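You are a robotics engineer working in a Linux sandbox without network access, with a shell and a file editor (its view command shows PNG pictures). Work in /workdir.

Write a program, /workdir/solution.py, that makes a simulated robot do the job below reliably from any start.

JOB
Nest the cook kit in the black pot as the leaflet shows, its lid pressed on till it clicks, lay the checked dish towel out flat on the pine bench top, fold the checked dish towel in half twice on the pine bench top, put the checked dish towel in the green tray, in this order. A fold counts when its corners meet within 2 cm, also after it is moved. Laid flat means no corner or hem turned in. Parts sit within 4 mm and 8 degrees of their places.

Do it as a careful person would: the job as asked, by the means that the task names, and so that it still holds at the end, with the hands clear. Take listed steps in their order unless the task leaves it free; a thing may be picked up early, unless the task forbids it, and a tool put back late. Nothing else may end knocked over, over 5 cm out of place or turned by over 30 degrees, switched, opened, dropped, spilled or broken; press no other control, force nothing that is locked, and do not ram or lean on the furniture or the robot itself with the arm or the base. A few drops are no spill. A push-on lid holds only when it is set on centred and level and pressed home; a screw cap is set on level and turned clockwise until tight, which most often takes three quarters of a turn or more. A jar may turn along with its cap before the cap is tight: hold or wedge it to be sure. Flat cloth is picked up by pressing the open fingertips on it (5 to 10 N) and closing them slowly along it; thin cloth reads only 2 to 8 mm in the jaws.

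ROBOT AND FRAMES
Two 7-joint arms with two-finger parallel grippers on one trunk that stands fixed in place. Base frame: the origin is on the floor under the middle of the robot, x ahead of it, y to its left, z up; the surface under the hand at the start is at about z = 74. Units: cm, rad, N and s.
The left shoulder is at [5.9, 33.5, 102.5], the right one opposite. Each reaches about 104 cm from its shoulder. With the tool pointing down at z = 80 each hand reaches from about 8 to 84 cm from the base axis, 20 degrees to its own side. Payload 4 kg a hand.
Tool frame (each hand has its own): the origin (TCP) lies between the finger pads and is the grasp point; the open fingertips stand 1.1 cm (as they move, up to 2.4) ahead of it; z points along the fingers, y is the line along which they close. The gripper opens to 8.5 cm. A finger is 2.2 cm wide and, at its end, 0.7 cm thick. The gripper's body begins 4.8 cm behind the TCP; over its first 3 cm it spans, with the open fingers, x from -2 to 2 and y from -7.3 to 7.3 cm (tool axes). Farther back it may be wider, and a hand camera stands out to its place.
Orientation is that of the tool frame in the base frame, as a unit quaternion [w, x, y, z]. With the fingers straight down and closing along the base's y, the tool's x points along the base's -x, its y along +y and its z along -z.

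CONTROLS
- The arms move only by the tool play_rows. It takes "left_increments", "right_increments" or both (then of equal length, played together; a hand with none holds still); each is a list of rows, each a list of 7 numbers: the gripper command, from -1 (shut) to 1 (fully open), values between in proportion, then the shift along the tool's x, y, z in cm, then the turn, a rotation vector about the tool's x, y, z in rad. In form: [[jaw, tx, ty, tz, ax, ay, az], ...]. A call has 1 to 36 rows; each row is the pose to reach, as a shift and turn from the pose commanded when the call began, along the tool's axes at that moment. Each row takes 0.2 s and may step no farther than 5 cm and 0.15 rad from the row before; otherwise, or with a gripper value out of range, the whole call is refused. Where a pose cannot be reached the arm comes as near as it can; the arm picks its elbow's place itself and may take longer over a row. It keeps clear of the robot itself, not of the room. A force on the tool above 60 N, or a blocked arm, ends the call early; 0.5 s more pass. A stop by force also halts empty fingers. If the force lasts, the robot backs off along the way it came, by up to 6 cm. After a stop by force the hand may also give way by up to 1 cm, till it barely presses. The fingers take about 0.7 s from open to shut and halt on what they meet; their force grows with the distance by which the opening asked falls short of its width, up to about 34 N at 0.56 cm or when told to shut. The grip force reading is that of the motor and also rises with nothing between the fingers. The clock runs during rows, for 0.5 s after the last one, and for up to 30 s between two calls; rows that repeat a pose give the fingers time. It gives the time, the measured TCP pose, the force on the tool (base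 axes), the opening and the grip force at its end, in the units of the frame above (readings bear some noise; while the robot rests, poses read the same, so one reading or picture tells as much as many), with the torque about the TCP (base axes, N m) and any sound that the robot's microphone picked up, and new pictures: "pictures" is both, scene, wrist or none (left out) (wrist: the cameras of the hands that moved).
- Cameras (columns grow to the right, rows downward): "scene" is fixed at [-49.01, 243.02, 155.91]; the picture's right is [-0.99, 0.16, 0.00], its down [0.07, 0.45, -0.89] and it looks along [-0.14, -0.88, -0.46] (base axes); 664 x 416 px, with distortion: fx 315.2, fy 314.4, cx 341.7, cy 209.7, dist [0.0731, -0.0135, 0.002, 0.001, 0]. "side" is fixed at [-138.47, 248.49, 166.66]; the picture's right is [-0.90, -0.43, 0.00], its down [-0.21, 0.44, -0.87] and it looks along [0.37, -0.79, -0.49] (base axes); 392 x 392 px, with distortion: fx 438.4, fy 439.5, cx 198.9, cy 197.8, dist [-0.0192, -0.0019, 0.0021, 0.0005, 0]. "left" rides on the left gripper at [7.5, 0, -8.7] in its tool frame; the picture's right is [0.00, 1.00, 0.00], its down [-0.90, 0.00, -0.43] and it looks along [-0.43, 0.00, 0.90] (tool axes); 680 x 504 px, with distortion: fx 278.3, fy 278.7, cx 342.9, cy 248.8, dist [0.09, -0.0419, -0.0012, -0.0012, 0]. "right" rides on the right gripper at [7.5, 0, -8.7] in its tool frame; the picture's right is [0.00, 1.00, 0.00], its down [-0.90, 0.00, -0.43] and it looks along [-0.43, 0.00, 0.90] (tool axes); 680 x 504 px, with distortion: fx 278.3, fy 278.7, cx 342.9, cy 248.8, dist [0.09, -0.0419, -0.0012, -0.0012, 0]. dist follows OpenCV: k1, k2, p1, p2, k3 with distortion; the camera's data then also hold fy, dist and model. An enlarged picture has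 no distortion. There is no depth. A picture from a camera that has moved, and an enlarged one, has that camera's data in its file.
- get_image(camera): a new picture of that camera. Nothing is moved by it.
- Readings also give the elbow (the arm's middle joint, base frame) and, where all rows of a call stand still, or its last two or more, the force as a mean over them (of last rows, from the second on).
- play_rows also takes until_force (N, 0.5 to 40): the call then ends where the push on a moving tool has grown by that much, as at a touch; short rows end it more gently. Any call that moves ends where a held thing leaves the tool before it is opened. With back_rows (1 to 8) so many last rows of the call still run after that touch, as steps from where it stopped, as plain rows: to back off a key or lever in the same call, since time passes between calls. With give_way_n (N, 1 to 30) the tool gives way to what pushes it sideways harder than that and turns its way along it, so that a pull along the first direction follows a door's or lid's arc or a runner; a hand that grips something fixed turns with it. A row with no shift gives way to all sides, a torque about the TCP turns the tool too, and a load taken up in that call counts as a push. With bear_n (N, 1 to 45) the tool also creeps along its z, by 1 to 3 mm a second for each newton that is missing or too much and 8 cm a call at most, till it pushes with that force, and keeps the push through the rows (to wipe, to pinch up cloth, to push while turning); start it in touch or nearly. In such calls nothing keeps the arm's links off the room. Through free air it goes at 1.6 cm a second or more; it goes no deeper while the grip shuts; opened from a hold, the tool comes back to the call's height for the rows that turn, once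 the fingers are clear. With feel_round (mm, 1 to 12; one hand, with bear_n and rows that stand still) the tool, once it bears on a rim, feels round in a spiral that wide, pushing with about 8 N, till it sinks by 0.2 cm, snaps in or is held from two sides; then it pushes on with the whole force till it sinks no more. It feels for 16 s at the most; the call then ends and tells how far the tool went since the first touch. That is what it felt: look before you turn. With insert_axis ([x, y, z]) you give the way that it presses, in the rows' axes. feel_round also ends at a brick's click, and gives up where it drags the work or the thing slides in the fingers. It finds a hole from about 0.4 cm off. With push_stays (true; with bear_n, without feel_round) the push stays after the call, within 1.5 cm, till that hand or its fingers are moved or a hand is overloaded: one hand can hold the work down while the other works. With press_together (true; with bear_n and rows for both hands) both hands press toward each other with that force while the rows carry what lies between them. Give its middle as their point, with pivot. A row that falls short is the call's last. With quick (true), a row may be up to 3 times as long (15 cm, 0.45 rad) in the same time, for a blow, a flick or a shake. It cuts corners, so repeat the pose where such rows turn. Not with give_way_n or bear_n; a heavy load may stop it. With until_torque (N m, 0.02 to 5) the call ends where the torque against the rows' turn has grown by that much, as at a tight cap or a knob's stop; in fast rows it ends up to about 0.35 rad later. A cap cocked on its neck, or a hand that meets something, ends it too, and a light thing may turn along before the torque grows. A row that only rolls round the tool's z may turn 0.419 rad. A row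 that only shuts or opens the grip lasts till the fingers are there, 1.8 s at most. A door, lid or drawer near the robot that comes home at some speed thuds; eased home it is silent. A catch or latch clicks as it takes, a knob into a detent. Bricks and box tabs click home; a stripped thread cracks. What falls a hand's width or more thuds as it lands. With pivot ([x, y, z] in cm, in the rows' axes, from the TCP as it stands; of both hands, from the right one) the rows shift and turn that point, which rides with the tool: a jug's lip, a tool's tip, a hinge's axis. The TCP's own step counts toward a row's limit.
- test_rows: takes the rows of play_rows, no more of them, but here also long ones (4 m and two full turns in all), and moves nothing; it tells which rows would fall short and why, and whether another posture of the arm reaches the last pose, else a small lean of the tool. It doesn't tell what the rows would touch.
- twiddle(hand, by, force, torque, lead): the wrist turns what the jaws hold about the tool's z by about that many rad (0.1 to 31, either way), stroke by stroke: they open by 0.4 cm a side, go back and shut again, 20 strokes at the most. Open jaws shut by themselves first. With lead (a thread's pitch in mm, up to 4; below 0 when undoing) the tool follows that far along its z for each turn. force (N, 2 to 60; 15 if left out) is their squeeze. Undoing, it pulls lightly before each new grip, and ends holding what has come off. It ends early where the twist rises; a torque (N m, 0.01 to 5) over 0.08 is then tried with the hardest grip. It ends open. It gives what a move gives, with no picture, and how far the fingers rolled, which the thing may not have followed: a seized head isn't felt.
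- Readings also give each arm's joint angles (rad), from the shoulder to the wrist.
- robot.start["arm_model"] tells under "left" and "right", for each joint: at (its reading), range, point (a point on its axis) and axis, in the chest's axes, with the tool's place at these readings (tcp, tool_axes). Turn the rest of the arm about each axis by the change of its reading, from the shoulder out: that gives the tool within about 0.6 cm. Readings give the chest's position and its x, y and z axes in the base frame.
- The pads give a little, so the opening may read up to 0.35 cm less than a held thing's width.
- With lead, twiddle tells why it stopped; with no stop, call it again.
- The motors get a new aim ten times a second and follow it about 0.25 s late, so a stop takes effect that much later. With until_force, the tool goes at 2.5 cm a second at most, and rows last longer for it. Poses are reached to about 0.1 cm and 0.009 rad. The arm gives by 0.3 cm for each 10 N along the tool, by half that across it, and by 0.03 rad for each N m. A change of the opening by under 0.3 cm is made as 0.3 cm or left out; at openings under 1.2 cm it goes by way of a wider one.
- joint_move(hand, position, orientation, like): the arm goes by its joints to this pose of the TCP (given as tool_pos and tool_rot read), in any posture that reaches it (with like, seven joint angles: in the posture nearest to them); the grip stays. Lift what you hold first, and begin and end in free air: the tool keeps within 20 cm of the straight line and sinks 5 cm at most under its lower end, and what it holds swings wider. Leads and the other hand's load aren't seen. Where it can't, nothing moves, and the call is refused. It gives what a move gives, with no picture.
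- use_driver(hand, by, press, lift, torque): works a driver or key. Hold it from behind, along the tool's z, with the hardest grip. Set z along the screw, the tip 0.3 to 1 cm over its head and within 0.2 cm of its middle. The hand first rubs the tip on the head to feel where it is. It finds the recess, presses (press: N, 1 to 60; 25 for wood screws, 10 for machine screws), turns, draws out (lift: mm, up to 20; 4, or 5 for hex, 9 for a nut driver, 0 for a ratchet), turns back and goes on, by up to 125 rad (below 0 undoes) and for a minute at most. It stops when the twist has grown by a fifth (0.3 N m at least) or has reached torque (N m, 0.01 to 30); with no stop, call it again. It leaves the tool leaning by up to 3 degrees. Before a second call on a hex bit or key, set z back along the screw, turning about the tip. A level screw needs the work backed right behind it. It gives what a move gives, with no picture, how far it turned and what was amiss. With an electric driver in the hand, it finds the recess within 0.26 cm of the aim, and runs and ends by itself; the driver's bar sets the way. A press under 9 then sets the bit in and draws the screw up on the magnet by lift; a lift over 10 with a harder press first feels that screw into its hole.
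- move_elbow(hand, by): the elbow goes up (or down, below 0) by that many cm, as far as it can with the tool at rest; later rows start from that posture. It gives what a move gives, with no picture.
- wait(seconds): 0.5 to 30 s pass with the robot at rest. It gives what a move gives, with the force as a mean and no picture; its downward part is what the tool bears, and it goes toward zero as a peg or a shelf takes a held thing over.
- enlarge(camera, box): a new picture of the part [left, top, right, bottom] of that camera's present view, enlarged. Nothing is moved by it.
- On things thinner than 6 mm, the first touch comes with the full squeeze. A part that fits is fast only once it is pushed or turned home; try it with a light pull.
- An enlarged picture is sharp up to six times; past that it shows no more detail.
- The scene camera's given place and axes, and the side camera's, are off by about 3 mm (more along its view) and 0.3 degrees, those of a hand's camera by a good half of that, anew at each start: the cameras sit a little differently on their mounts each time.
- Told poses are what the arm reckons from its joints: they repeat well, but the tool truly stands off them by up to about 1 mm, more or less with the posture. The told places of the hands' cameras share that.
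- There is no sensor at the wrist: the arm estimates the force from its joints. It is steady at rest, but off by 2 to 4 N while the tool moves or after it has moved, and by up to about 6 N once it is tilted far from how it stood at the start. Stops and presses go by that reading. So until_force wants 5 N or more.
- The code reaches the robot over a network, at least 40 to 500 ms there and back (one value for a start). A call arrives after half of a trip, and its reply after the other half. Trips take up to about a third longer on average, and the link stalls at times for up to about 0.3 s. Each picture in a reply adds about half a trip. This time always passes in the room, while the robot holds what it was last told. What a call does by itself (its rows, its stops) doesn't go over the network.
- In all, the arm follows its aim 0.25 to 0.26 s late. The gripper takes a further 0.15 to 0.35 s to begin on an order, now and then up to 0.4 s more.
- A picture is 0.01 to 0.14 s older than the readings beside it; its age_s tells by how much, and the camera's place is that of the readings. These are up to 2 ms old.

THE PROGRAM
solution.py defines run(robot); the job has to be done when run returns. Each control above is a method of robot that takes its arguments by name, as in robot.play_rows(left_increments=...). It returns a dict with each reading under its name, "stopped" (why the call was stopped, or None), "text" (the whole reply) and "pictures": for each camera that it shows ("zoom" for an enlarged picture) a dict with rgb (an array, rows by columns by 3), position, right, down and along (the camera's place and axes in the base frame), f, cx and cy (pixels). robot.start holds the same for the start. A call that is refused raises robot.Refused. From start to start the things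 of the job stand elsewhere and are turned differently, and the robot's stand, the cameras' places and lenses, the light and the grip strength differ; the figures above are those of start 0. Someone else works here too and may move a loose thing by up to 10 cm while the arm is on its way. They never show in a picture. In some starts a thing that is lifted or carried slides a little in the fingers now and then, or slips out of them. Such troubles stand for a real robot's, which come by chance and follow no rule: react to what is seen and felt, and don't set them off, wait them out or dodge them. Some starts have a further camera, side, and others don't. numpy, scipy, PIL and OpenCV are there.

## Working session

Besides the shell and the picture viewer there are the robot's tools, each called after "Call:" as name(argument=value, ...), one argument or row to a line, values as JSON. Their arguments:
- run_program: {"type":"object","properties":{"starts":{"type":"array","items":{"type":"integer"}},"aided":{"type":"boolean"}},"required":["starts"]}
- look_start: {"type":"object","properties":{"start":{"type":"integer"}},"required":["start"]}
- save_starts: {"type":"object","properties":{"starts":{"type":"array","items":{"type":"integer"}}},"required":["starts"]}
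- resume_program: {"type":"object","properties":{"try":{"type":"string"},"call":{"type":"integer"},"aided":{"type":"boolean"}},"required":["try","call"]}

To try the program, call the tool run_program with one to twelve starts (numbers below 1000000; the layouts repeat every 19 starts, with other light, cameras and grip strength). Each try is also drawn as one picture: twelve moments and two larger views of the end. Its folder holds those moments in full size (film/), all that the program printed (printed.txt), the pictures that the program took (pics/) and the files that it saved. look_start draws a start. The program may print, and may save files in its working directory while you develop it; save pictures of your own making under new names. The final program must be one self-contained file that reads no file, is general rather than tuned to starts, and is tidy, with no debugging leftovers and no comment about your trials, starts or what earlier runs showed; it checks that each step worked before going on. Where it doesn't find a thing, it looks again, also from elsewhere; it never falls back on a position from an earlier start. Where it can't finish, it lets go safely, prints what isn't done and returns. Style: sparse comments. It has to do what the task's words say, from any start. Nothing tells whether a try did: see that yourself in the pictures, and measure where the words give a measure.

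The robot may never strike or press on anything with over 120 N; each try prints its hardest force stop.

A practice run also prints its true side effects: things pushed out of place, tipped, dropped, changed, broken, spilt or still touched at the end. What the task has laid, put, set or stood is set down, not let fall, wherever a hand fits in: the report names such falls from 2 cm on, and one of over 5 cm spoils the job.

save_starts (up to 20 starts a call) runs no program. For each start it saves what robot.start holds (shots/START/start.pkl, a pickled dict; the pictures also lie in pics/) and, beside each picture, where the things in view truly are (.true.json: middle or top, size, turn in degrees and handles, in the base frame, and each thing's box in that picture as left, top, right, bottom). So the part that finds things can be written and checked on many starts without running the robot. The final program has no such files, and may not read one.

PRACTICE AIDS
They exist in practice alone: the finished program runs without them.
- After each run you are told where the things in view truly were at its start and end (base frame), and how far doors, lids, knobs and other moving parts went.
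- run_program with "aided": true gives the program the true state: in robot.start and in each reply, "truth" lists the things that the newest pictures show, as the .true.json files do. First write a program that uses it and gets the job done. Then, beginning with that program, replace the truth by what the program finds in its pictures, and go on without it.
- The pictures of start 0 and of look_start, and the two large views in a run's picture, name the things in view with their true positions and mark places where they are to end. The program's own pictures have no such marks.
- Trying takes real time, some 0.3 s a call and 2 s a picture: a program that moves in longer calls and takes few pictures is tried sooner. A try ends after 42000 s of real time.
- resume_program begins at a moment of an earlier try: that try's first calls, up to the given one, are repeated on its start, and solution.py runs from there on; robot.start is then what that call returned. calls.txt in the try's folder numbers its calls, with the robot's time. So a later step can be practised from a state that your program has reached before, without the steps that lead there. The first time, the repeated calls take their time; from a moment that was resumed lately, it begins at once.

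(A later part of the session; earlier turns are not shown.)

```bash
cd /workdir && cat src/g_towel.py
```

```text
# ---------------------------------------------------------------- the towel

# A pinch: where, the way its ridge runs, the opening, the hand's places and turns later on
# (None: the camera points against the ridge's way), how far it may turn to fit, and its lean along the ridge.
Pinch = namedtuple('Pinch', 'place ridge gap stations slack lean', defaults=[(), 0.7, 0.0])


class Towel:
    """Lays the towel flat in the lane between the kit board and the tray, folds it and puts it away."""

    INSET, SKEW, OVERHANG, BITE = 3.0, 0.2, 3.0, 2.2
    PATIENCE = 3600.0

    def __init__(self, arms, bench):
        self.arms, self.bench, self.fingers = arms, bench, Fingers(arms)
        self.place = bench.place
        self.left_limit = min(bench.board, 4.0)
        self.random = np.random.default_rng(0)
        self.calibrated = False
        self.layers, self.loose = 1, None
        self.lane_clear = False
        self.lays, self.pulls, self.hems_tried = 0, 0, []
        self.obstacles = [(bench.pot, LID.radius, BOARD + LID.seat + 1.0), (bench.pot, 1.5, BOARD + 10.0)]

    # ------------------------------------------------------------ looking

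    def cloth(self, hand, view, around=None, reach=9):
        low, high = (self.place(-4, LANE + 10), self.place(56, -6)) if around is None else (around - reach, around + reach)
        return Cloth(view, self.bench.pine[hand], low, high, self.arms.width(hand),
                     BENCH + 0.25 * self.layers)

    def park(self):
        self.arms.travel('left', within_reach('left', Pose(at(self.place(14, -18), 104), 2.4, OPEN)), 96)

    def look(self, target=None, height=130):
        """The towel from above, with both hands free."""
        self.park()
        target = self.place(25, 24) if target is None else target
        cloth = self.cloth('right', self.bench.look('right', target, height))
        towel(TAG[0])
        return cloth

    def calibrate(self, hand, place):
        """Find a camera's mounting error from two opposite views of the flat towel."""
        views = []
        for turn in (-np.pi / 2, np.pi / 2):
            self.arms.travel(hand, within_reach(hand, Pose(at(place, BENCH + 11), easy_yaw(hand, place) + turn, OPEN)), 85)
            views.append(self.cloth(hand, self.arms.look(hand), place))
        shift = views[1].shift_from(views[0], place)
        if shift is not None and norm(shift) < 1.2:
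            self.arms.mount[hand] -= self.arms.matrix(hand).T @ at(shift / 2, 0)

    def get_ready(self, hand):
        """Bring a free hand to its side of the lane, with the arm in its plain posture."""
        pose = within_reach(hand, Pose(at(self.place(18, 26 - 26 * SIDE[hand]), 100), np.pi, OPEN))
        self.arms.travel(hand, pose, 96)
        self.arms.square_up(hand, pose)

    def prepare_fold(self):
        for hand in HANDS[::-1]:
            if not self.calibrated:
                self.calibrate(hand, self.place(18, 26 - 12 * SIDE[hand]))
                self.fingers.withdraw([hand], 12)
            self.get_ready(hand)
        self.calibrated = True
        log('mounts', self.arms.mount['left'], self.arms.mount['right'])

    def in_lane(self, places, margin=2.5):
        out, right = (np.asarray(places) - self.place(0, 0)).T * vec(1, -1).reshape(2, *[1] * (np.ndim(places) - 1))
        return (out > margin - 0.5) & (out < 50 - margin) & (right > margin) & (right < LANE - margin)

    # ------------------------------------------------------------ taking hold

    def pose_for(self, hand, pinch):
        yaw = pinch.ridge
        if pinch.stations is not None:
            yaw = least_twisted(hand, yaw, [(pinch.place, 0.0), *pinch.stations])
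        lean = pinch.lean * np.cos(yaw - pinch.ridge)
        return pinch_pose(hand, pinch.place, yaw, pinch.gap, self.obstacles, pinch.slack, lean)

    def poses_for(self, pinches):
        poses = {hand: self.pose_for(hand, pinch) for hand, pinch in pinches.items()}
        if any(pose is None for pose in poses.values()):
            raise Upset('out of reach')
        return poses

    def approach(self, poses):
        """Bring the open hands over their poses."""
        high = {hand: pose.shifted(z=16) for hand, pose in poses.items()}
        if len(poses) == 2:
            angle = angle_of(poses['left'].p - poses['right'].p)
            high = {hand: pose.but(lean=pose.lean + self.fingers.splay(hand, angle, 30, pose.p[2])) for hand, pose in high.items()}
        self.arms.both({hand: within_reach(hand, pose) for hand, pose in high.items()},
                       {hand: within_reach(hand, pose.shifted(z=8)) for hand, pose in poses.items()})

    def aim(self, cloth, pinches, flat=True):
        """Go over the pinches and correct them from there; raises Upset if the cloth has moved meanwhile."""
        poses = self.poses_for(pinches)
        self.approach(poses)
        for hand, pinch in pinches.items():
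            near = self.cloth(hand, self.arms.look(hand), pinch.place)
            shift = near.shift_from(cloth, pinch.place) if flat else np.zeros(2)
            if shift is None or near.grid.read(widened(near.grid, near.mask, 1.5), pinch.place[None])[0] < 0.5:
                raise Upset('moved')
            poses[hand] = poses[hand].shifted(*shift)
        aimed(poses)
        return poses

    def take(self, cloth, pinches, flat=True):
        """Pinch the cloth as it was seen."""
        poses = self.aim(cloth, pinches, flat)
        inward = {hand: 0.6 * heading(pinch.ridge) * (pinch.stations is not None) for hand, pinch in pinches.items()}
        for attempt in range(3):
            for hand in self.fingers.pinch(poses, 9 + attempt):
                del poses[hand]
            if not poses:
                return
            gap = max(pose.gap for pose in poses.values())
            self.fingers.spread(list(poses), gap)
            poses = {hand: pose.shifted(*inward[hand]).but(gap=gap + 0.6) for hand, pose in poses.items()}
        raise Upset('missed')

    def corner_pinch(self, corner, stations=()):
        inward = unit(corner.hems[0] + corner.hems[1])
        return Pinch(corner.tip + self.INSET * inward, angle_of(inward), 4.0, stations)

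    def tip_pinch(self, cloth, outward, stations=()):
        """A pinch at the cloth's farthest tip this way."""
        points = cloth.points[self.in_lane(cloth.points, 1.0)]
        if len(points) < 200:
            raise Upset('not in view')
        tip = points[np.argmax(points @ outward)]
        inward = unit(points[np.linalg.norm(points - tip, axis=1) < 7].mean(0) - tip)
        return Pinch(tip + 2.6 * inward, angle_of(inward), 5.0, stations)

    def put_down(self):
        """Lay whatever is still held in the lane, and free both hands."""
        arms, fingers = self.arms, self.fingers
        holders = [hand for hand in HANDS if fingers.holding(hand)]
        if holders and max(fingers.tip(hand)[2] for hand in holders) < BENCH + 2:
            fingers.spread(holders, 4.0)
            holders = []
        for hand in HANDS:
            if hand not in holders[-1:]:
                arms.jaws([hand], [OPEN])
                arms.travel(hand, within_reach(hand, Pose(at(self.place(18, 26 - 44 * SIDE[hand]), 108), np.pi, OPEN)), 96)
        for hand in holders[-1:]:
            start, end = self.place(28, 24 + 10 * SIDE[hand]), self.place(20, 24 - 10 * SIDE[hand])
            yaw = arms.pose(hand).yaw
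            tips = at(fingers.tip(hand), 116), at(start, 122), at(end, BENCH + 8), at(end, BENCH + 2)
            for tip in tips:
                arms.move(hand, tip_pose(hand, tip, yaw, 0.0))
            arms.jaws([hand], [5.0] * 2)
            fingers.withdraw([hand], 14)

    # ------------------------------------------------------------ laying it flat

    def hand_over(self, holder):
        """Trail the hanging towel across the bench, take its last tip with the other hand, and stretch it."""
        arms, fingers, side = self.arms, self.fingers, SIDE[holder]
        other = HANDS[holder == 'left']
        arms.travel(other, within_reach(other, Pose(at(self.place(22, 24 + 40 * side), 112), np.pi, OPEN)), 96)
        start, end = self.place(15, 24 + 8 * side), self.place(15, 23 - 33 * side)
        turn = wrap(np.pi / 2 - arms.pose(holder).yaw, 0.0, np.pi)
        if twist(holder, end, arms.pose(holder).yaw + turn) > 2.5:
            turn = 0.0
        fingers.lead(holder, at(fingers.tip(holder) * 0.5 + at(start, 0) * 0.5, 108), at(start, 127), turn=turn)
        arms.pause(0.8)
        fingers.lead(holder, at((start + end) / 2, 103), at(end, 96), step=2.5)
        TAG[0] = 'tip'
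        cloth = self.cloth(other, self.bench.look(other, self.place(16, 26), 108))
        towel('tip')
        self.take(cloth, {other: self.tip_pinch(cloth, vec(0, -side))}, flat=False)
        fingers.carry(Line(at(self.place(20, 25.5), 108), np.pi / 2, 27.0))
        span = fingers.stretch(norm(SIZE) - 6.5)
        log('span', span)
        return span

    def shake_out(self, cloth):
        """From any heap: get two opposite corners, then two neighbouring ones, and lay the towel by those."""
        arms, fingers = self.arms, self.fingers
        corners = [corner for corner in cloth.corners() if self.in_lane(corner.tip) and corner.flaw < 0.15]
        pinches = [self.corner_pinch(corner) for corner in corners]
        pinches += [self.tip_pinch(cloth, heading(angle)) for angle in np.pi / 2 + self.random.normal(0, 0.4) + np.arange(6)]
        pinches = [pinch for pinch in pinches if self.pose_for('left', pinch) is not None]
        if not pinches:
            raise Upset('out of reach')
        arms.travel('right', within_reach('right', Pose(at(self.place(22, 64), 112), np.pi, OPEN)), 96)
        self.take(cloth, {'left': pinches[0]}, flat=False)
        span = self.hand_over('left')
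        for freed, holder in (HANDS, HANDS[::-1]):
            if span < 45:
                fingers.carry(fingers.line()._replace(span=26.0))
                arms.jaws([freed], [5.0] * 2)
                span = self.hand_over(holder)
        if span < 45:
            self.lay(1, 1)
            return
        fingers.carry(Line(at(self.place(40, 25.5), 107), np.pi / 2, span - 0.5))
        arms.pause(0.8)
        fingers.carry(*[Line(at(self.place(out, 25.5), z), np.pi / 2, span - 0.5) for out, z in ((22, 87), (7, 79))], step=2.5)
        arms.jaws(['left'], [5.0] * 2)
        fingers.withdraw(['left'], 14)
        TAG[0] = 'tips'
        cloth = self.cloth('left', self.bench.look('left', self.place(26, 24), 112))
        towel('tips')
        held, stations = fingers.tip('right')[:2], [(self.place(0, 6), 0.7), (self.place(36, 6), 0.7)]
        corner = upper_corner(cloth.lattice(), cloth.corners())
        if corner is None or corner.tip[0] < held[0] + 10 or not self.in_lane(corner.tip):
            raise Upset('no free corner')
        log('  tips', corner.flaw)
        self.take(cloth, {'left': self.corner_pinch(corner, stations)})
        self.lay(np.argmax(np.array(corner.hems) @ (held - corner.tip)), 1)

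    def lay(self, hem, way):
        """Hang the towel from the held hem and draw it onto the bench, away from the robot (way 1) or toward it."""
        fingers = self.fingers
        right, depth = 5.3 + SIZE[hem] / 2, SIZE[1 - hem]

        def line(out, rise, span):
            return Line(at(self.place(out, right), BENCH + rise), np.pi / 2, span)

        fingers.carry(line(24, depth - 6, min(fingers.line().span, SIZE[hem] - 9)))
        span = fingers.stretch(SIZE[hem] - 6.3)
        log('  lay', hem, way, span)
        if way > 0:
            end = depth + 1 - 4.0 * (hem == 0)
            fingers.carry(line(12, depth + 2, span), line(-4, depth + 2, span), line(-4, depth - 7, span))
        else:
            end = 6.0
            fingers.carry(line(36, depth + 2, span), line(48, depth + 1, span))
            self.arms.pause(1.0)
        fingers.carry(line(end - 9 * way, 8, span), line(end + 0.5 * way, 3.5, span), line(end - 1.2 * way, 0.6, span + 0.3), step=2.0)
        fingers.spread(HANDS, 4.3, {hand: (3.3 * way, 2.2 * SIDE[hand]) for hand in HANDS})
        laid(hem, way)

    def best_hem(self, corners):
        """The two neighbouring corners to lay the towel by: (hem, way, pinches), or None."""
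        options = []
        for a, b in permutations(corners, 2):
            for hem in (0, 1):
                along, length = unit(b.tip - a.tip), norm(b.tip - a.tip)
                inward = a.hems[1 - hem] + b.hems[1 - hem]
                if min(a.hems[hem] @ along, -b.hems[hem] @ along) < 0.8 or norm(inward) < 1.4 \
                        or not 0.72 < length / SIZE[hem] < 1.06:
                    continue
                way, turn = np.sign(across(along) @ -inward), wrap(np.pi / 2 - angle_of(-along))
                stations = [(self.place(out, 6), turn) for out in (0, 40)], [(self.place(out, 38), turn) for out in (0, 40)]
                pinches = {hand: self.corner_pinch(*pair) for hand, pair in zip(HANDS, zip((a, b), stations))}
                if abs(turn) < (2.0 if way > 0 else 1.0) and all(
                        self.in_lane(pinch.place, 2.0) and self.pose_for(hand, pinch) for hand, pinch in pinches.items()):
                    cost = a.flaw + b.flaw + 0.03 * abs(turn) + 0.25 * (way < 0) - 0.03 * hem + self.random.normal(0, 0.02)
                    cost += 0.1 * (hem in self.hems_tried[-1:])
                    options.append((cost, hem, way, pinches))
        return min(options, key=lambda option: option[0])[1:] if options else None

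    def lies_flat(self, cloth, lattice):
        if lattice.shape[:2] != tuple(CHECKS):
            return False
        flaws = [corner.flaw for corner in sheet_corners(lattice, cloth.corners())]
        faults = np.isnan(lattice[..., 0]).sum() + 2 * cloth.short_stubs(lattice)
        log('  faults', faults, cloth.short_stubs(lattice), flaws)
        return faults <= 3 and max(flaws) < min(0.16 + 0.01 * self.lays, 0.23)

    def lay_out(self, cloth, lattice):
        self.lays, self.pulls = self.lays + 1, 0
        corners = cloth.corners()
        if lattice.shape[:2] == tuple(CHECKS):
            corners = sheet_corners(lattice, corners)
        choice = self.best_hem(corners) if len(self.hems_tried) < 4 and np.isfinite(lattice[..., 0]).sum() > 50 else None
        if choice:
            self.hems_tried.append(choice[0])
            self.take(cloth, choice[2])
            self.lay(*choice[:2])
        else:
            self.hems_tried.clear()
            self.shake_out(cloth)

    @staticmethod
    def diagonals(lattice):
        """The ends of the shorter diagonal of the flat towel, and by how much it is shorter."""
        ends = [sheet_fit(lattice, cell * (CHECKS - 1))[0] for cell in np.array([(0, 0), (1, 1), (0, 1), (1, 0)])]
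        short, long = sorted((ends[:2], ends[2:]), key=lambda pair: norm(pair[0] - pair[1]))
        return short, norm(long[0] - long[1]) - norm(short[0] - short[1])

    def pull_square(self, lattice):
< truncated lines 289-324 >

        def line(back, z, turn=0.0):
            return Line(at(end - back * onward, z), np.pi / 2 + turn, here.span)

        off = (end[0] - edge + 3) / onward[0]
        fingers.carry(here._replace(middle=at(here.middle, high)), line(off - 15, high), line(off, high), step=2.5)
        arms.pause(0.8)
        fingers.carry(line(off, high - 7), *[line(back, BENCH + rise, self.SKEW) for back, rise in ((7, 4), (1, 1.5), (0, 0.8))], step=1.5)
        self.layers, self.lays, self.hems_tried = 2, 0, []
        self.flatten_crease('right', onward)

    def halved(self):
        """The corner that juts out, if the towel lies in two neat layers."""
        TAG[0] = 'halved'
        cloth = self.cloth('right', self.bench.look('right', vec(self.bench.edge + 10, self.left_limit - 27), 112))
        lattice = facing(cloth.lattice())
        folds('fold1')
        if lattice.shape[0] != CHECKS[0] or lattice.shape[1] < 5 or np.isnan(lattice[:, :4, 0]).sum() > 4:
            raise Upset('not halved')
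        juts = [cloth.jut(lattice[:, 1:3]), cloth.jut(lattice[::-1, :2]), cloth.jut(lattice.swapaxes(0, 1))]
        log('RESULT juts', juts)
        place, right, onward = sheet_fit(lattice, (0, 0.5))
        tip = place - unit(right) * (PITCH / 2 + juts[0]) - onward
        if max(juts) > 1.5 or not 1.8 < self.bench.edge - tip[0] < 5:
            raise Upset('not halved')
        return Corner(tip, (unit(lattice[-2, 1] - lattice[1, 1]), unit(onward)), 0.0)

    def scoop(self, corner, thinnest):
        """Slip a finger under all layers of a jutting corner and grip them; returns how far from the near hem."""
        arms, onward, way, bite = self.arms, corner.hems[1], heading(self.SKEW - np.pi / 2), self.BITE
        for attempt in range(3):
            inset = (self.bench.edge - 1.4 - 0.3 * attempt - corner.tip[0] - way[0] * bite) / onward[0]
            low = 0.5 * attempt - 4.2

            def pose(depth, rise, gap=OPEN, out=0.0, lean=0.8 - 0.07 * attempt):
                lower_tip = at(corner.tip + onward * inset + way * depth - (out, 0), BENCH + rise)
                return finger_pose(lower_tip, np.pi + self.SKEW, gap, way * lean)

            arms.move('right', within_reach('right', pose(0, 12, lean=0.3)), pose(-1.2, 1), step=3.0)
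            if arms.move('right', pose(-1.2, low), pose(bite, low), step=0.6, until_force=8):
                arms.move('right', pose(-1.5, -1), pose(-1.5, 3), step=1.0)
                continue
            lifting = [pose(bite - 0.9 * t ** 2, low - (low + 0.5) * t, OPEN - 2.5 * t, 0.4 * t ** 2) for t in np.arange(1, 7) / 6]
            closing = [pose(bite - 0.9 + t, 1.6 * t - 0.5, 6 - 6 * t, 0.4 - 0.4 * t) for t in np.minimum(np.arange(1, 12) / 7, 1)]
            arms.play({'right': lifting + closing})
            log('RESULT corner grip', inset, arms.width('right'), arms.squeeze('right'), arms.last['right_elbow'])
            if arms.width('right') > thinnest:
                return inset
            arms.play({'right': [*closing[6::-1], *lifting[::-1], pose(bite, low)]})
            arms.move('right', pose(-1.2, low), pose(-1.5, 3), step=1.0)
        raise Upset('missed')

    def slip_out(self, shift):
        """Let go of a scooped corner and draw the lower finger out from under it."""
        arms = self.arms
        here = arms.pose('right')
        arms.play({'right': [finger_pose(self.fingers.tip('right'), here.yaw, gap, here.lean) for gap in (1.0, 2.0, 2.0, 2.0)]})
        arms.move('right', arms.pose('right').shifted(*shift), step=0.7)
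        self.fingers.withdraw(['right'], 5)

    def pat_down(self, tip, outward, level):
        """Brush a curled corner outward and press it flat."""
        arms = self.arms
        yaw = wrap(angle_of(outward), easy_yaw('right', tip), np.pi)

        def pose(inset, rise):
            return tip_pose('right', at(tip - outward * inset, level + rise), yaw, 0.0)

        arms.move('right', pose(4.5, 6), pose(4.5, 1.5), step=2.0)
        arms.move('right', pose(1.3, 1.1), pose(1.1, -0.3), step=0.5, until_force=7)
        self.fingers.withdraw(['right'])

    def resting_corner(self, near):
        """The near right corner of the half that lies on the bench, seen past the half that is held up."""
        TAG[0] = 'rest'
        cloth = self.cloth('right', self.arms.look('right'), near + vec(5, 3), 14)
        lattice = facing(cloth.lattice())[::-1]
        if min(lattice.shape[:2]) < 2:
            raise Upset('not in view')
        place, left, onward = sheet_fit(lattice, (0, 0))
        found = np.flatnonzero(np.isfinite(lattice[0, :, 0]))
        onward = unit(lattice[0, found[-1]] - lattice[0, found[0]]) if len(found) > 2 else unit(onward)
        jut = cloth.jut(lattice[:, :2])
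        log('RESULT rest', lattice.shape[:2], jut, place - near)
        return Corner(place - unit(left) * (PITCH / 2 + jut) - onward * PITCH / 2, (across(onward), onward), 0.0)

    def fold_second(self):
        """Turn the left half over like a page, by its corner and by its end of the crease."""
        arms, fingers = self.arms, self.fingers
        corner = self.halved()
        inset = self.scoop(corner, 0.19)
        onward = corner.hems[1]
        span = (fingers.tip('left') - fingers.tip('right'))[:2] @ onward
        spin = arms.pose('left').yaw - angle_of(onward)

        def hands(place, rise, onward, lean, turned, step=1.5):
            """The right fingertips at this place, and the left ones along the hem from it."""
            yaw, left = angle_of(onward), across(onward)
            far = place + onward * span
            return {'right': tip_pose('right', at(place, BENCH + rise), yaw + np.pi, 0.0, -left * lean),
                    'left': tip_pose('left', at(far, BENCH + rise - 0.2), yaw + spin + 2.9 * turned, 0.0)}

        def turn(*legs, step=1.5):
            fingers.check(HANDS, arms.both(*legs, step=step))

        square, fold = vec(1, 0), vec(self.bench.edge + 5.5, self.left_limit - 6)
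        turn(hands(fingers.tip('right')[:2] + vec(2, 0), 8, onward, 0.7, 0.1), hands(fold + vec(0, 3), 16, square, 0.5, 0.3),
             hands(fold - vec(0, 7), 15.5, square, 0.1, 0.45))
        rest = self.resting_corner(fold - vec(inset - 1, 20))
        (left, onward) = rest.hems
        end = rest.tip + onward * inset + left * 3.1
        log('RESULT aim', rest.tip, onward)
        turn(hands(end + 10 * left, 12, onward, 0.0, 0.55), hands(end + 6 * left, 8, onward, -0.3, 0.75), hands(end + 2 * left, 3.6, onward, -0.7, 0.95),
             hands(end, 1.6, onward, -0.7, 1.0), step=1.0)
        self.flatten_crease('left', onward)
        self.slip_out(-3 * left)
        quad('released')
        self.pat_down(rest.tip, -unit(left + onward), BENCH)
        self.layers, self.loose = 4, vec(-1, -1)

    @staticmethod
    def loose_corner(cloth, toward):
        """The corner of the quartered towel where its four corners meet, which lies this way from its middle."""
        lattice = cloth.lattice()
        log('  loose', lattice.shape[:2], np.isfinite(lattice[..., 0]).sum())
        if min(lattice.shape[:2]) < 2:
            raise Upset('not quartered')
        _, *steps = sheet_fit(lattice, (np.array(lattice.shape[:2]) - 1) / 2)
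        place, short, long = sheet_fit(lattice[::-int(np.sign(steps[0] @ toward)), ::-int(np.sign(steps[1] @ toward))], (0.5, 0.5))
        return Corner(place - short - long, (unit(short), unit(long)), 0.0)

    def corners_meet(self, cloth, tolerance):
        """Look closely at the loose corner for layers that stick out."""
        tip = self.loose_corner(cloth, self.loose).tip
        TAG[0] = 'stack'
        near = self.cloth('right', self.bench.look('right', tip - 3 * unit(self.loose), 96), tip - 5 * unit(self.loose), 12)
        corner = self.loose_corner(near, self.loose)
        log('RESULT fan', near.fan(corner), corner.tip - tip)
        quad('checked')
        return norm(np.maximum(near.fan(corner), 0)) < tolerance

    def quartered(self, cloth):
        lattice = cloth.lattice()
        log('RESULT outline', cloth.outline()[2], lattice.shape[:2], np.isfinite(lattice[..., 0]).sum())
        return (lattice.shape[:2] == tuple(CHECKS // 2) and np.isnan(lattice[..., 0]).sum() < 4
                and abs(cloth.outline()[2] - SIZE / 2).max() < 2.2)

    # ------------------------------------------------------------ into the tray

    def slide(self, corner, tip, long):
        """Press on the middle of the quartered towel and slide it, its loose corners to `tip`, its long hem along `long`."""
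        arms = self.arms
        turn = wrap(angle_of(long) - angle_of(corner.hems[1]))
        middles = corner.tip + SIZE / 4 @ corner.hems, tip + SIZE / 4 @ (across(long), long)
        start = pinch_pose('right', middles[0], least_twisted('right', angle_of(corner.hems[0]), [(middles[0], turn / 2)]), OPEN, [], 0.0)
        self.approach({'right': start})
        self.fingers.press({'right': start}, 5)
        here = arms.pose('right')
        shift = middles[1] - middles[0]
        turned = here.shifted(0.3 * shift[0], shift[1]).but(yaw=here.yaw + turn)
        arms.play(arms.paths([{'right': turned}, {'right': turned.shifted(0.7 * shift[0])}], 0.7, 0.08), bear_n=5)
        self.fingers.withdraw(['right'])

    def bring_to_edge(self, middle):
        """Turn the quartered towel until its loose corner juts over the bench's edge on the left; returns that corner."""
        corner = self.loose_corner(self.look(middle, 112), self.loose)
        goal = vec(self.bench.edge - 2.7, self.left_limit - 12)
        for _ in range(3):
            self.slide(corner, goal, heading(self.SKEW / 2 - np.pi / 2))
            self.loose = vec(-1, 1)
            corner = self.loose_corner(self.look(goal + vec(10, -9), 108), self.loose)
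            quad('slid')
            log('  tip', corner.tip, goal, corner.hems[1])
            if abs(corner.tip[0] - goal[0]) < 0.6:
                return corner
        raise Upset('not at the edge')

    def lay_in_tray(self):
        """Hang the towel by its loose corner and draw it along the tray's diagonal, to lie as it lay before."""
        arms, fingers, tray = self.arms, self.fingers, self.bench.tray
        way, tip = heading(0.75 * np.pi), fingers.tip('right')[:2]

        def pose(place, rise, lean, yaw=1.25 * np.pi):
            return tip_pose('right', at(place, TRAY_FLOOR + rise), yaw, 0.0, lean)

        # With this lean the towel's diagonal hangs straight down, and its wings stay spread.
        hanging = 0.62 * across(way) - 0.2 * way
        lifting = (pose(tip - 2 * way, 9, vec(-0.2, -0.75), np.pi + 0.4), pose(tip - 8 * way, 19, hanging),
                   pose(tip - 12 * way, 32, hanging), pose(tray.centre - 21 * way, 32, hanging))
        fingers.check(['right'], arms.move('right', *lifting, step=2.5))
        arms.pause(0.8)
        side('hang', at(fingers.tip('right'), 90), 26)
        stations = ((-21, 28.5, hanging), (-9, 25, hanging), (6, 10, hanging - 0.15 * way),
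                    (11.5, 4.0, (-0.1, -0.75), np.pi + 0.35), (12.5, 2.2, (0.07, -0.75), np.pi + 0.1))
        fingers.check(['right'], arms.move('right', *[pose(tray.centre + ahead * way, *rest) for ahead, *rest in stations], step=1.5))
        quad('laid')
        closeups(arms)
        self.slip_out(vec(0, 2.2, 1.2))

    def stow(self, middle):
        """Take the towel by its four corners at the bench's edge and lay it in the tray."""
        self.lane_clear = False
        self.bench.bring_tray(min(LANE, self.bench.board + 39))
        TAG[0] = 'stow'
        self.get_ready('right')
        corner = self.bring_to_edge(middle)
        self.scoop(corner._replace(hems=corner.hems[::-1]), 0.37)
        quad('gripped')
        self.lay_in_tray()

    def look_in_tray(self):
        """The cloth in and round the tray, and how far each of its points lies from the tray's middle lines."""
        TAG[0] = 'stowed'
        self.park()
        tray = self.bench.tray = self.bench.locate_tray(self.bench.tray.centre)
        cloth = self.cloth('right', self.arms.look('right'), tray.centre, 24)
        quad('stowed')
        return cloth, abs((cloth.points - tray.centre) @ np.transpose([heading(tray.turn), across(heading(tray.turn))])).max(1)

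    def lies_in_tray(self):
        cloth, distances = self.look_in_tray()
        if cloth.area < 100:
            return False
        log('RESULT in tray', distances.max(), cloth.outline()[2], cloth.area)
        self.loose = vec(1, -1)
        return (np.percentile(distances, 99) < TRAY_SIDE / 2 and abs(cloth.outline()[2] - SIZE / 2).max() < 3.5
                and self.corners_meet(cloth, 1.9))

    def fetch(self):
        """Take whatever of the towel lies in the tray back to the lane."""
        cloth, distances = self.look_in_tray()
        inner = cloth.points[distances < TRAY_SIDE / 2 - 5]
        if len(inner) > 200:
            place = inner[np.linalg.norm(inner - inner.mean(0), axis=1).argmin()]
            self.take(cloth, {'right': Pinch(place, np.pi, 4.0, None)}, flat=False)
            self.fingers.lead('right', at(place, 105))
            self.put_down()

    # ------------------------------------------------------------ the whole job

    def clear_lane(self):
        if not self.lane_clear:
            if self.bench.tray:
                self.fetch()
            self.bench.bring_tray(LANE)
            self.lane_clear = True

    def flatten_and_fold(self):
        """Look at the towel and do what is next on the way to the second fold."""
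        TAG[0] = 'state'
        cloth = self.look()
        lattice = cloth.lattice()
        log('  sees', lattice.shape[:2], np.isfinite(lattice[..., 0]).sum())
        if not self.lies_flat(cloth, lattice):
            self.lay_out(cloth, lattice)
        elif self.pulls < 2 and self.diagonals(lattice)[1] > 0.7:
            self.pulls += 1
            self.pull_square(lattice)
        else:
            shape('flat')
            self.prepare_fold()
            self.fold_first(cloth, lattice)
            self.fold_second()

    def put_away(self):
        """Check the folded towel, lay it in the tray and check it there."""
        TAG[0] = 'quartered'
        cloth = self.look(vec(self.bench.edge + 15, self.left_limit - 19), 112)
        if not self.quartered(cloth) or not self.corners_meet(cloth, 1.5):
            raise Upset('not quartered')
        self.stow(cloth.outline()[0])
        if not self.lies_in_tray():
            raise Upset('not in the tray')

    def run(self):
        self.park()
        while self.arms.last['time'] < self.PATIENCE:
            try:
                self.clear_lane()
                self.flatten_and_fold()
                if self.layers == 4:
                    self.put_away()
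                    return
            except Upset as upset:
                log('UPSET', upset)
                self.put_down()
                self.layers = 1
        raise Failed('the towel is not folded and put in the tray')
```

```bash
cd /workdir && sed -n 285,328p src/g_towel.py; cat src/e_hands.py; cat src/h_run.py
```

```text
        short, long = sorted((ends[:2], ends[2:]), key=lambda pair: norm(pair[0] - pair[1]))
        return short, norm(long[0] - long[1]) - norm(short[0] - short[1])

    def pull_square(self, lattice):
        """Stroke the skewed towel outward along its shorter diagonal."""
        arms = self.arms
        ends, lack = self.diagonals(lattice)
        ends = dict(zip(HANDS, sorted(ends, key=lambda end: -end[1])))
        way = unit(ends['left'] - ends['right'])
        poses = self.poses_for({hand: Pinch(ends[hand] - 2.7 * SIDE[hand] * way, angle_of(way), 2.0, (), 1.2) for hand in HANDS})
        self.approach(poses)
        self.fingers.press(poses, 3)
        arms.both({hand: arms.pose(hand).shifted(*SIDE[hand] * way * (0.3 + 0.5 * lack)) for hand in HANDS}, step=0.3, bear_n=3)
        self.fingers.withdraw(HANDS)

    # ------------------------------------------------------------ folding

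    def line_pinches(self, ends, gap):
        """Pinches at the two ends of a line, both ridges along it."""
        left, right = sorted(ends, key=lambda end: -end @ heading(0.75 * np.pi))
        ridge, span = angle_of(left - right), norm(left - right)
        return {hand: Pinch(end, ridge, gap, None, 0.15, float(self.fingers.splay(hand, 0.0, span)[0]))
                for hand, end in zip(HANDS, (left, right))}

    def flatten_crease(self, hand, onward):
        """Let go of a standing crease and tip it over."""
        self.arms.jaws([hand], [2.0] * 2)
        self.arms.move(hand, self.arms.pose(hand).shifted(*onward * 2.6), step=0.7)
        self.fingers.withdraw([hand])

    def fold_first(self, cloth, lattice):
        """Lift the towel by its middle line and draw it on askew, so that one corner juts over the bench's edge.

        The left hand keeps its end of the crease.
        """
        TAG[0] = 'fold1'
        arms, fingers, edge, onward = self.arms, self.fingers, self.bench.edge, heading(self.SKEW)
        self.take(cloth, self.line_pinches([sheet_fit(lattice, (column, 5))[0] for column in (0, 8)], 4.8))
        here, high = fingers.line(), BENCH + SIZE[1] / 2 + 2
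        end = vec(edge - self.OVERHANG + onward @ (SIZE[1] / 2 - 1.5, SIZE[0] / 2), self.left_limit - 22.5)

        def line(back, z, turn=0.0):
            return Line(at(end - back * onward, z), np.pi / 2 + turn, here.span)



# ---------------------------------------------------------------- handling cloth

# Two pinches on a level line: its middle, its direction from the right hand to the left, and its length.
Line = namedtuple('Line', 'middle angle span')


class Upset(Exception):
    """The cloth has moved, was missed or has slipped."""


def tip_pose(hand, tip, yaw, gap, lean=(0.0, 0.0)):
    """The pose that has the fingertips at this place, leaning further if it must to reach."""
    pose = Pose(tip, yaw, gap, lean)
    for _ in range(2):
        pose = within_reach(hand, pose.but(p=tip - pose.matrix[:, 2] * tip_ahead(gap), lean=lean))
    return pose.but(p=tip - pose.matrix[:, 2] * tip_ahead(gap))


def finger_pose(lower_tip, yaw, gap, lean):
    """The leaning pose that has the tip of the lower finger at this place."""
    pose = Pose(lower_tip, yaw, gap, lean)
    _, closing, ahead = pose.matrix.T
    return pose.but(p=lower_tip + closing * np.sign(closing[2]) * gap / 2 - ahead * tip_ahead(gap))


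def pinch_pose(hand, place, yaw, gap, obstacles, slack=0.7, lean=0.0):
    """The nearest pose to this one that keeps both fingertips level on the bench; None if there is none."""
    choices = [(more, turn) for more in np.arange(-12, 13) * 0.05 for turn in np.linspace(-slack, slack, 15)]
    for more, turn in sorted(choices, key=lambda pair: abs(pair[0]) + abs(pair[1])):
        pose = Pose(at(place, BENCH + 0.2), yaw + turn, gap, (lean + more) * heading(yaw + turn))
        pose = pose.but(p=pose.p + vec(0, 0, 1.1 * abs(np.sin(lean + more))) - pose.matrix[:, 2] * tip_ahead(gap))
        if reachable(hand, pose) and clearance(pose, obstacles) > 0.8:
            return pose
    return None


def least_twisted(hand, angle, stations):
    """This angle or its opposite, whichever winds the wrist less at the stations (place, turn by then)."""
    return min((angle, angle + np.pi), key=lambda yaw: max(twist(hand, xy, yaw + turn) for xy, turn in stations))


class Fingers:
    """Pinches, carries and lays cloth."""

    def __init__(self, arms):
        self.arms = arms

    def tip(self, hand):
        pose = self.arms.pose(hand)
        return pose.p + pose.matrix[:, 2] * tip_ahead(self.arms.width(hand))

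    def holding(self, hand):
        return self.arms.gap[hand] == 0 and self.arms.width(hand) > 0.08

    def stroke(self, hands, gap, press, rows):
        """Open or close steadily with the fingertips pressed on the bench."""
        paths = {}
        for hand in hands:
            here = self.arms.pose(hand)
            paths[hand] = [here.but(p=here.p - here.matrix[:, 2] * (tip_ahead(now) - tip_ahead(here.gap)), gap=now)
                           for now in [*np.linspace(here.gap, gap, rows + 1)[1:], gap]]
        self.arms.play(paths, bear_n=press)
        self.arms.gap.update(dict.fromkeys(hands, gap))

    def press(self, poses, force):
        """Set the fingertips down on the cloth."""
        arms = self.arms
        arms.both({hand: within_reach(hand, pose.shifted(z=3)) for hand, pose in poses.items()})
        arms.both({hand: pose.shifted(z=0.2) for hand, pose in poses.items()}, step=0.5, until_force=force + 4)
        arms.play({hand: [arms.pose(hand).but(gap=pose.gap)] * 7 for hand, pose in poses.items()}, bear_n=force)

    def pinch(self, poses, press, thinnest=0.165, thickest=0.62):
        """Press the open fingertips on the cloth and close them along it; returns the hands that hold."""
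        arms, hands = self.arms, list(poses)
        self.press(poses, press)
        self.stroke(hands, 0.0, press, 10)
        arms.both({hand: arms.pose(hand).shifted(z=0.4) for hand in hands})
        for _ in range(4):
            log('  pinched', *['%s %.2f/%.0f' % (hand[0], arms.width(hand), arms.squeeze(hand)) for hand in hands])
            weak = [hand for hand in hands if self.holding(hand) and (arms.squeeze(hand) < 15 or arms.width(hand) > thickest)]
            if not weak:
                break
            arms.jaws(weak, [max(arms.width(hand) for hand in weak) + 0.4, 0.0, 0.0])
        return [hand for hand in hands if self.holding(hand) and arms.width(hand) > thinnest]

    def spread(self, hands, gap, wipes=None):
        """Let go on the bench, smoothing out what was pinched up, and lift the hands."""
        arms = self.arms
        arms.jaws(hands, [0.0] * 4, bear_n=3)
        self.stroke(hands, gap, 3, 6)
        if wipes:
            arms.both({hand: arms.pose(hand).shifted(*wipes[hand]) for hand in hands}, step=0.5, bear_n=3)
        self.withdraw(hands)

    def withdraw(self, hands, rise=9.0):
        self.arms.both({hand: within_reach(hand, self.arms.pose(hand).shifted(z=rise)) for hand in hands}, step=2.5)

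    def line(self):
        left, right = self.tip('left'), self.tip('right')
        return Line((left + right) / 2, wrap(angle_of(left - right), np.pi / 2), norm((left - right)[:2]))

    def check(self, hands, stopped):
        if not all(self.holding(hand) for hand in hands) or stopped and 'force on the tool changed' not in stopped:
            raise Upset(stopped)

    def lead(self, hand, *tips, turn=0.0, step=4.0):
        """Move one pinch through these places."""
        yaw = self.arms.pose(hand).yaw + turn
        self.check([hand], self.arms.move(hand, *[tip_pose(hand, tip, yaw, self.arms.gap[hand]) for tip in tips], step=step))

    def carry(self, *lines, step=3.0, **options):
        """Move both pinches through these lines; the hands turn with the line."""
        here = self.line()
        start = {hand: self.arms.pose(hand) for hand in HANDS}
        turns = {hand: start[hand].yaw - here.angle for hand in HANDS}
        slope = self.tip('left')[2] - here.middle[2]
        paths = {hand: [] for hand in HANDS}
        for goal in lines:
            swing = abs(goal.angle - here.angle)
            length = norm(goal.middle - here.middle) + (swing * here.span + abs(goal.span - here.span)) / 2
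            count = int(np.ceil(max((length + abs(slope)) / step, swing / 0.09, 1)))
            for t in np.arange(1, count + 1) / count:
                middle, angle, span = (a + (b - a) * t for a, b in zip(here, goal))
                for hand in HANDS:
                    tip = middle + SIDE[hand] * at(heading(angle) * span / 2, slope * (1 - t))
                    lean = self.splay(hand, angle, span, tip[2])
                    paths[hand].append(tip_pose(hand, tip, angle + turns[hand], self.arms.gap[hand], lean))
            here, slope = goal, 0.0
        stopped = self.arms.play(paths, **options)
        self.check(HANDS, stopped)
        return stopped

    @staticmethod
    def splay(hand, angle, span, z=BENCH):
        """The lean that keeps two arms apart when their pinches are close, or raised one behind the other."""
        close = heading(angle) * 0.2 * ramp(span, 24, 19)
        behind = vec(0, 0.25) * np.cos(angle) ** 2 * ramp(z - BENCH, 5, 16)
        return -SIDE[hand] * (close + behind)

    def stretch(self, limit):
        """Draw the hands apart until the cloth between them is taut; returns their distance."""
        if self.carry(self.line()._replace(span=limit), step=0.5, until_force=7):
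            self.carry(self.line()._replace(span=self.line().span - 0.9))
        return self.line().span


# ---------------------------------------------------------------- the job

def run(robot):
    arms = Arms(robot)
    for hand, lookout in zip(HANDS, ((56, 24), (56, -36))):
        arms.square_up(hand, camera_pose(hand, lookout, 126, np.pi))
    pine = pine_colour(arms.look('left'))
    kit = Kit(arms)
    try:
        kit.run()
        log('RESULT kit ok')
        TAG[0] = 'bench'
        bench = Bench(arms, kit.pot, pine)
        bench.survey()
    except Failed as failure:
        print(f'Not done: {failure}; the towel is not laid flat, folded or put in the tray.')
        return
    for step in (Towel(arms, bench).run, bench.return_tray):
        try:
            step()
        except Failed as failure:
            print(f'Not done: {failure}.')
    arms.move('right', within_reach('right', arms.pose('right').shifted(z=10)))
    quad('final')
```

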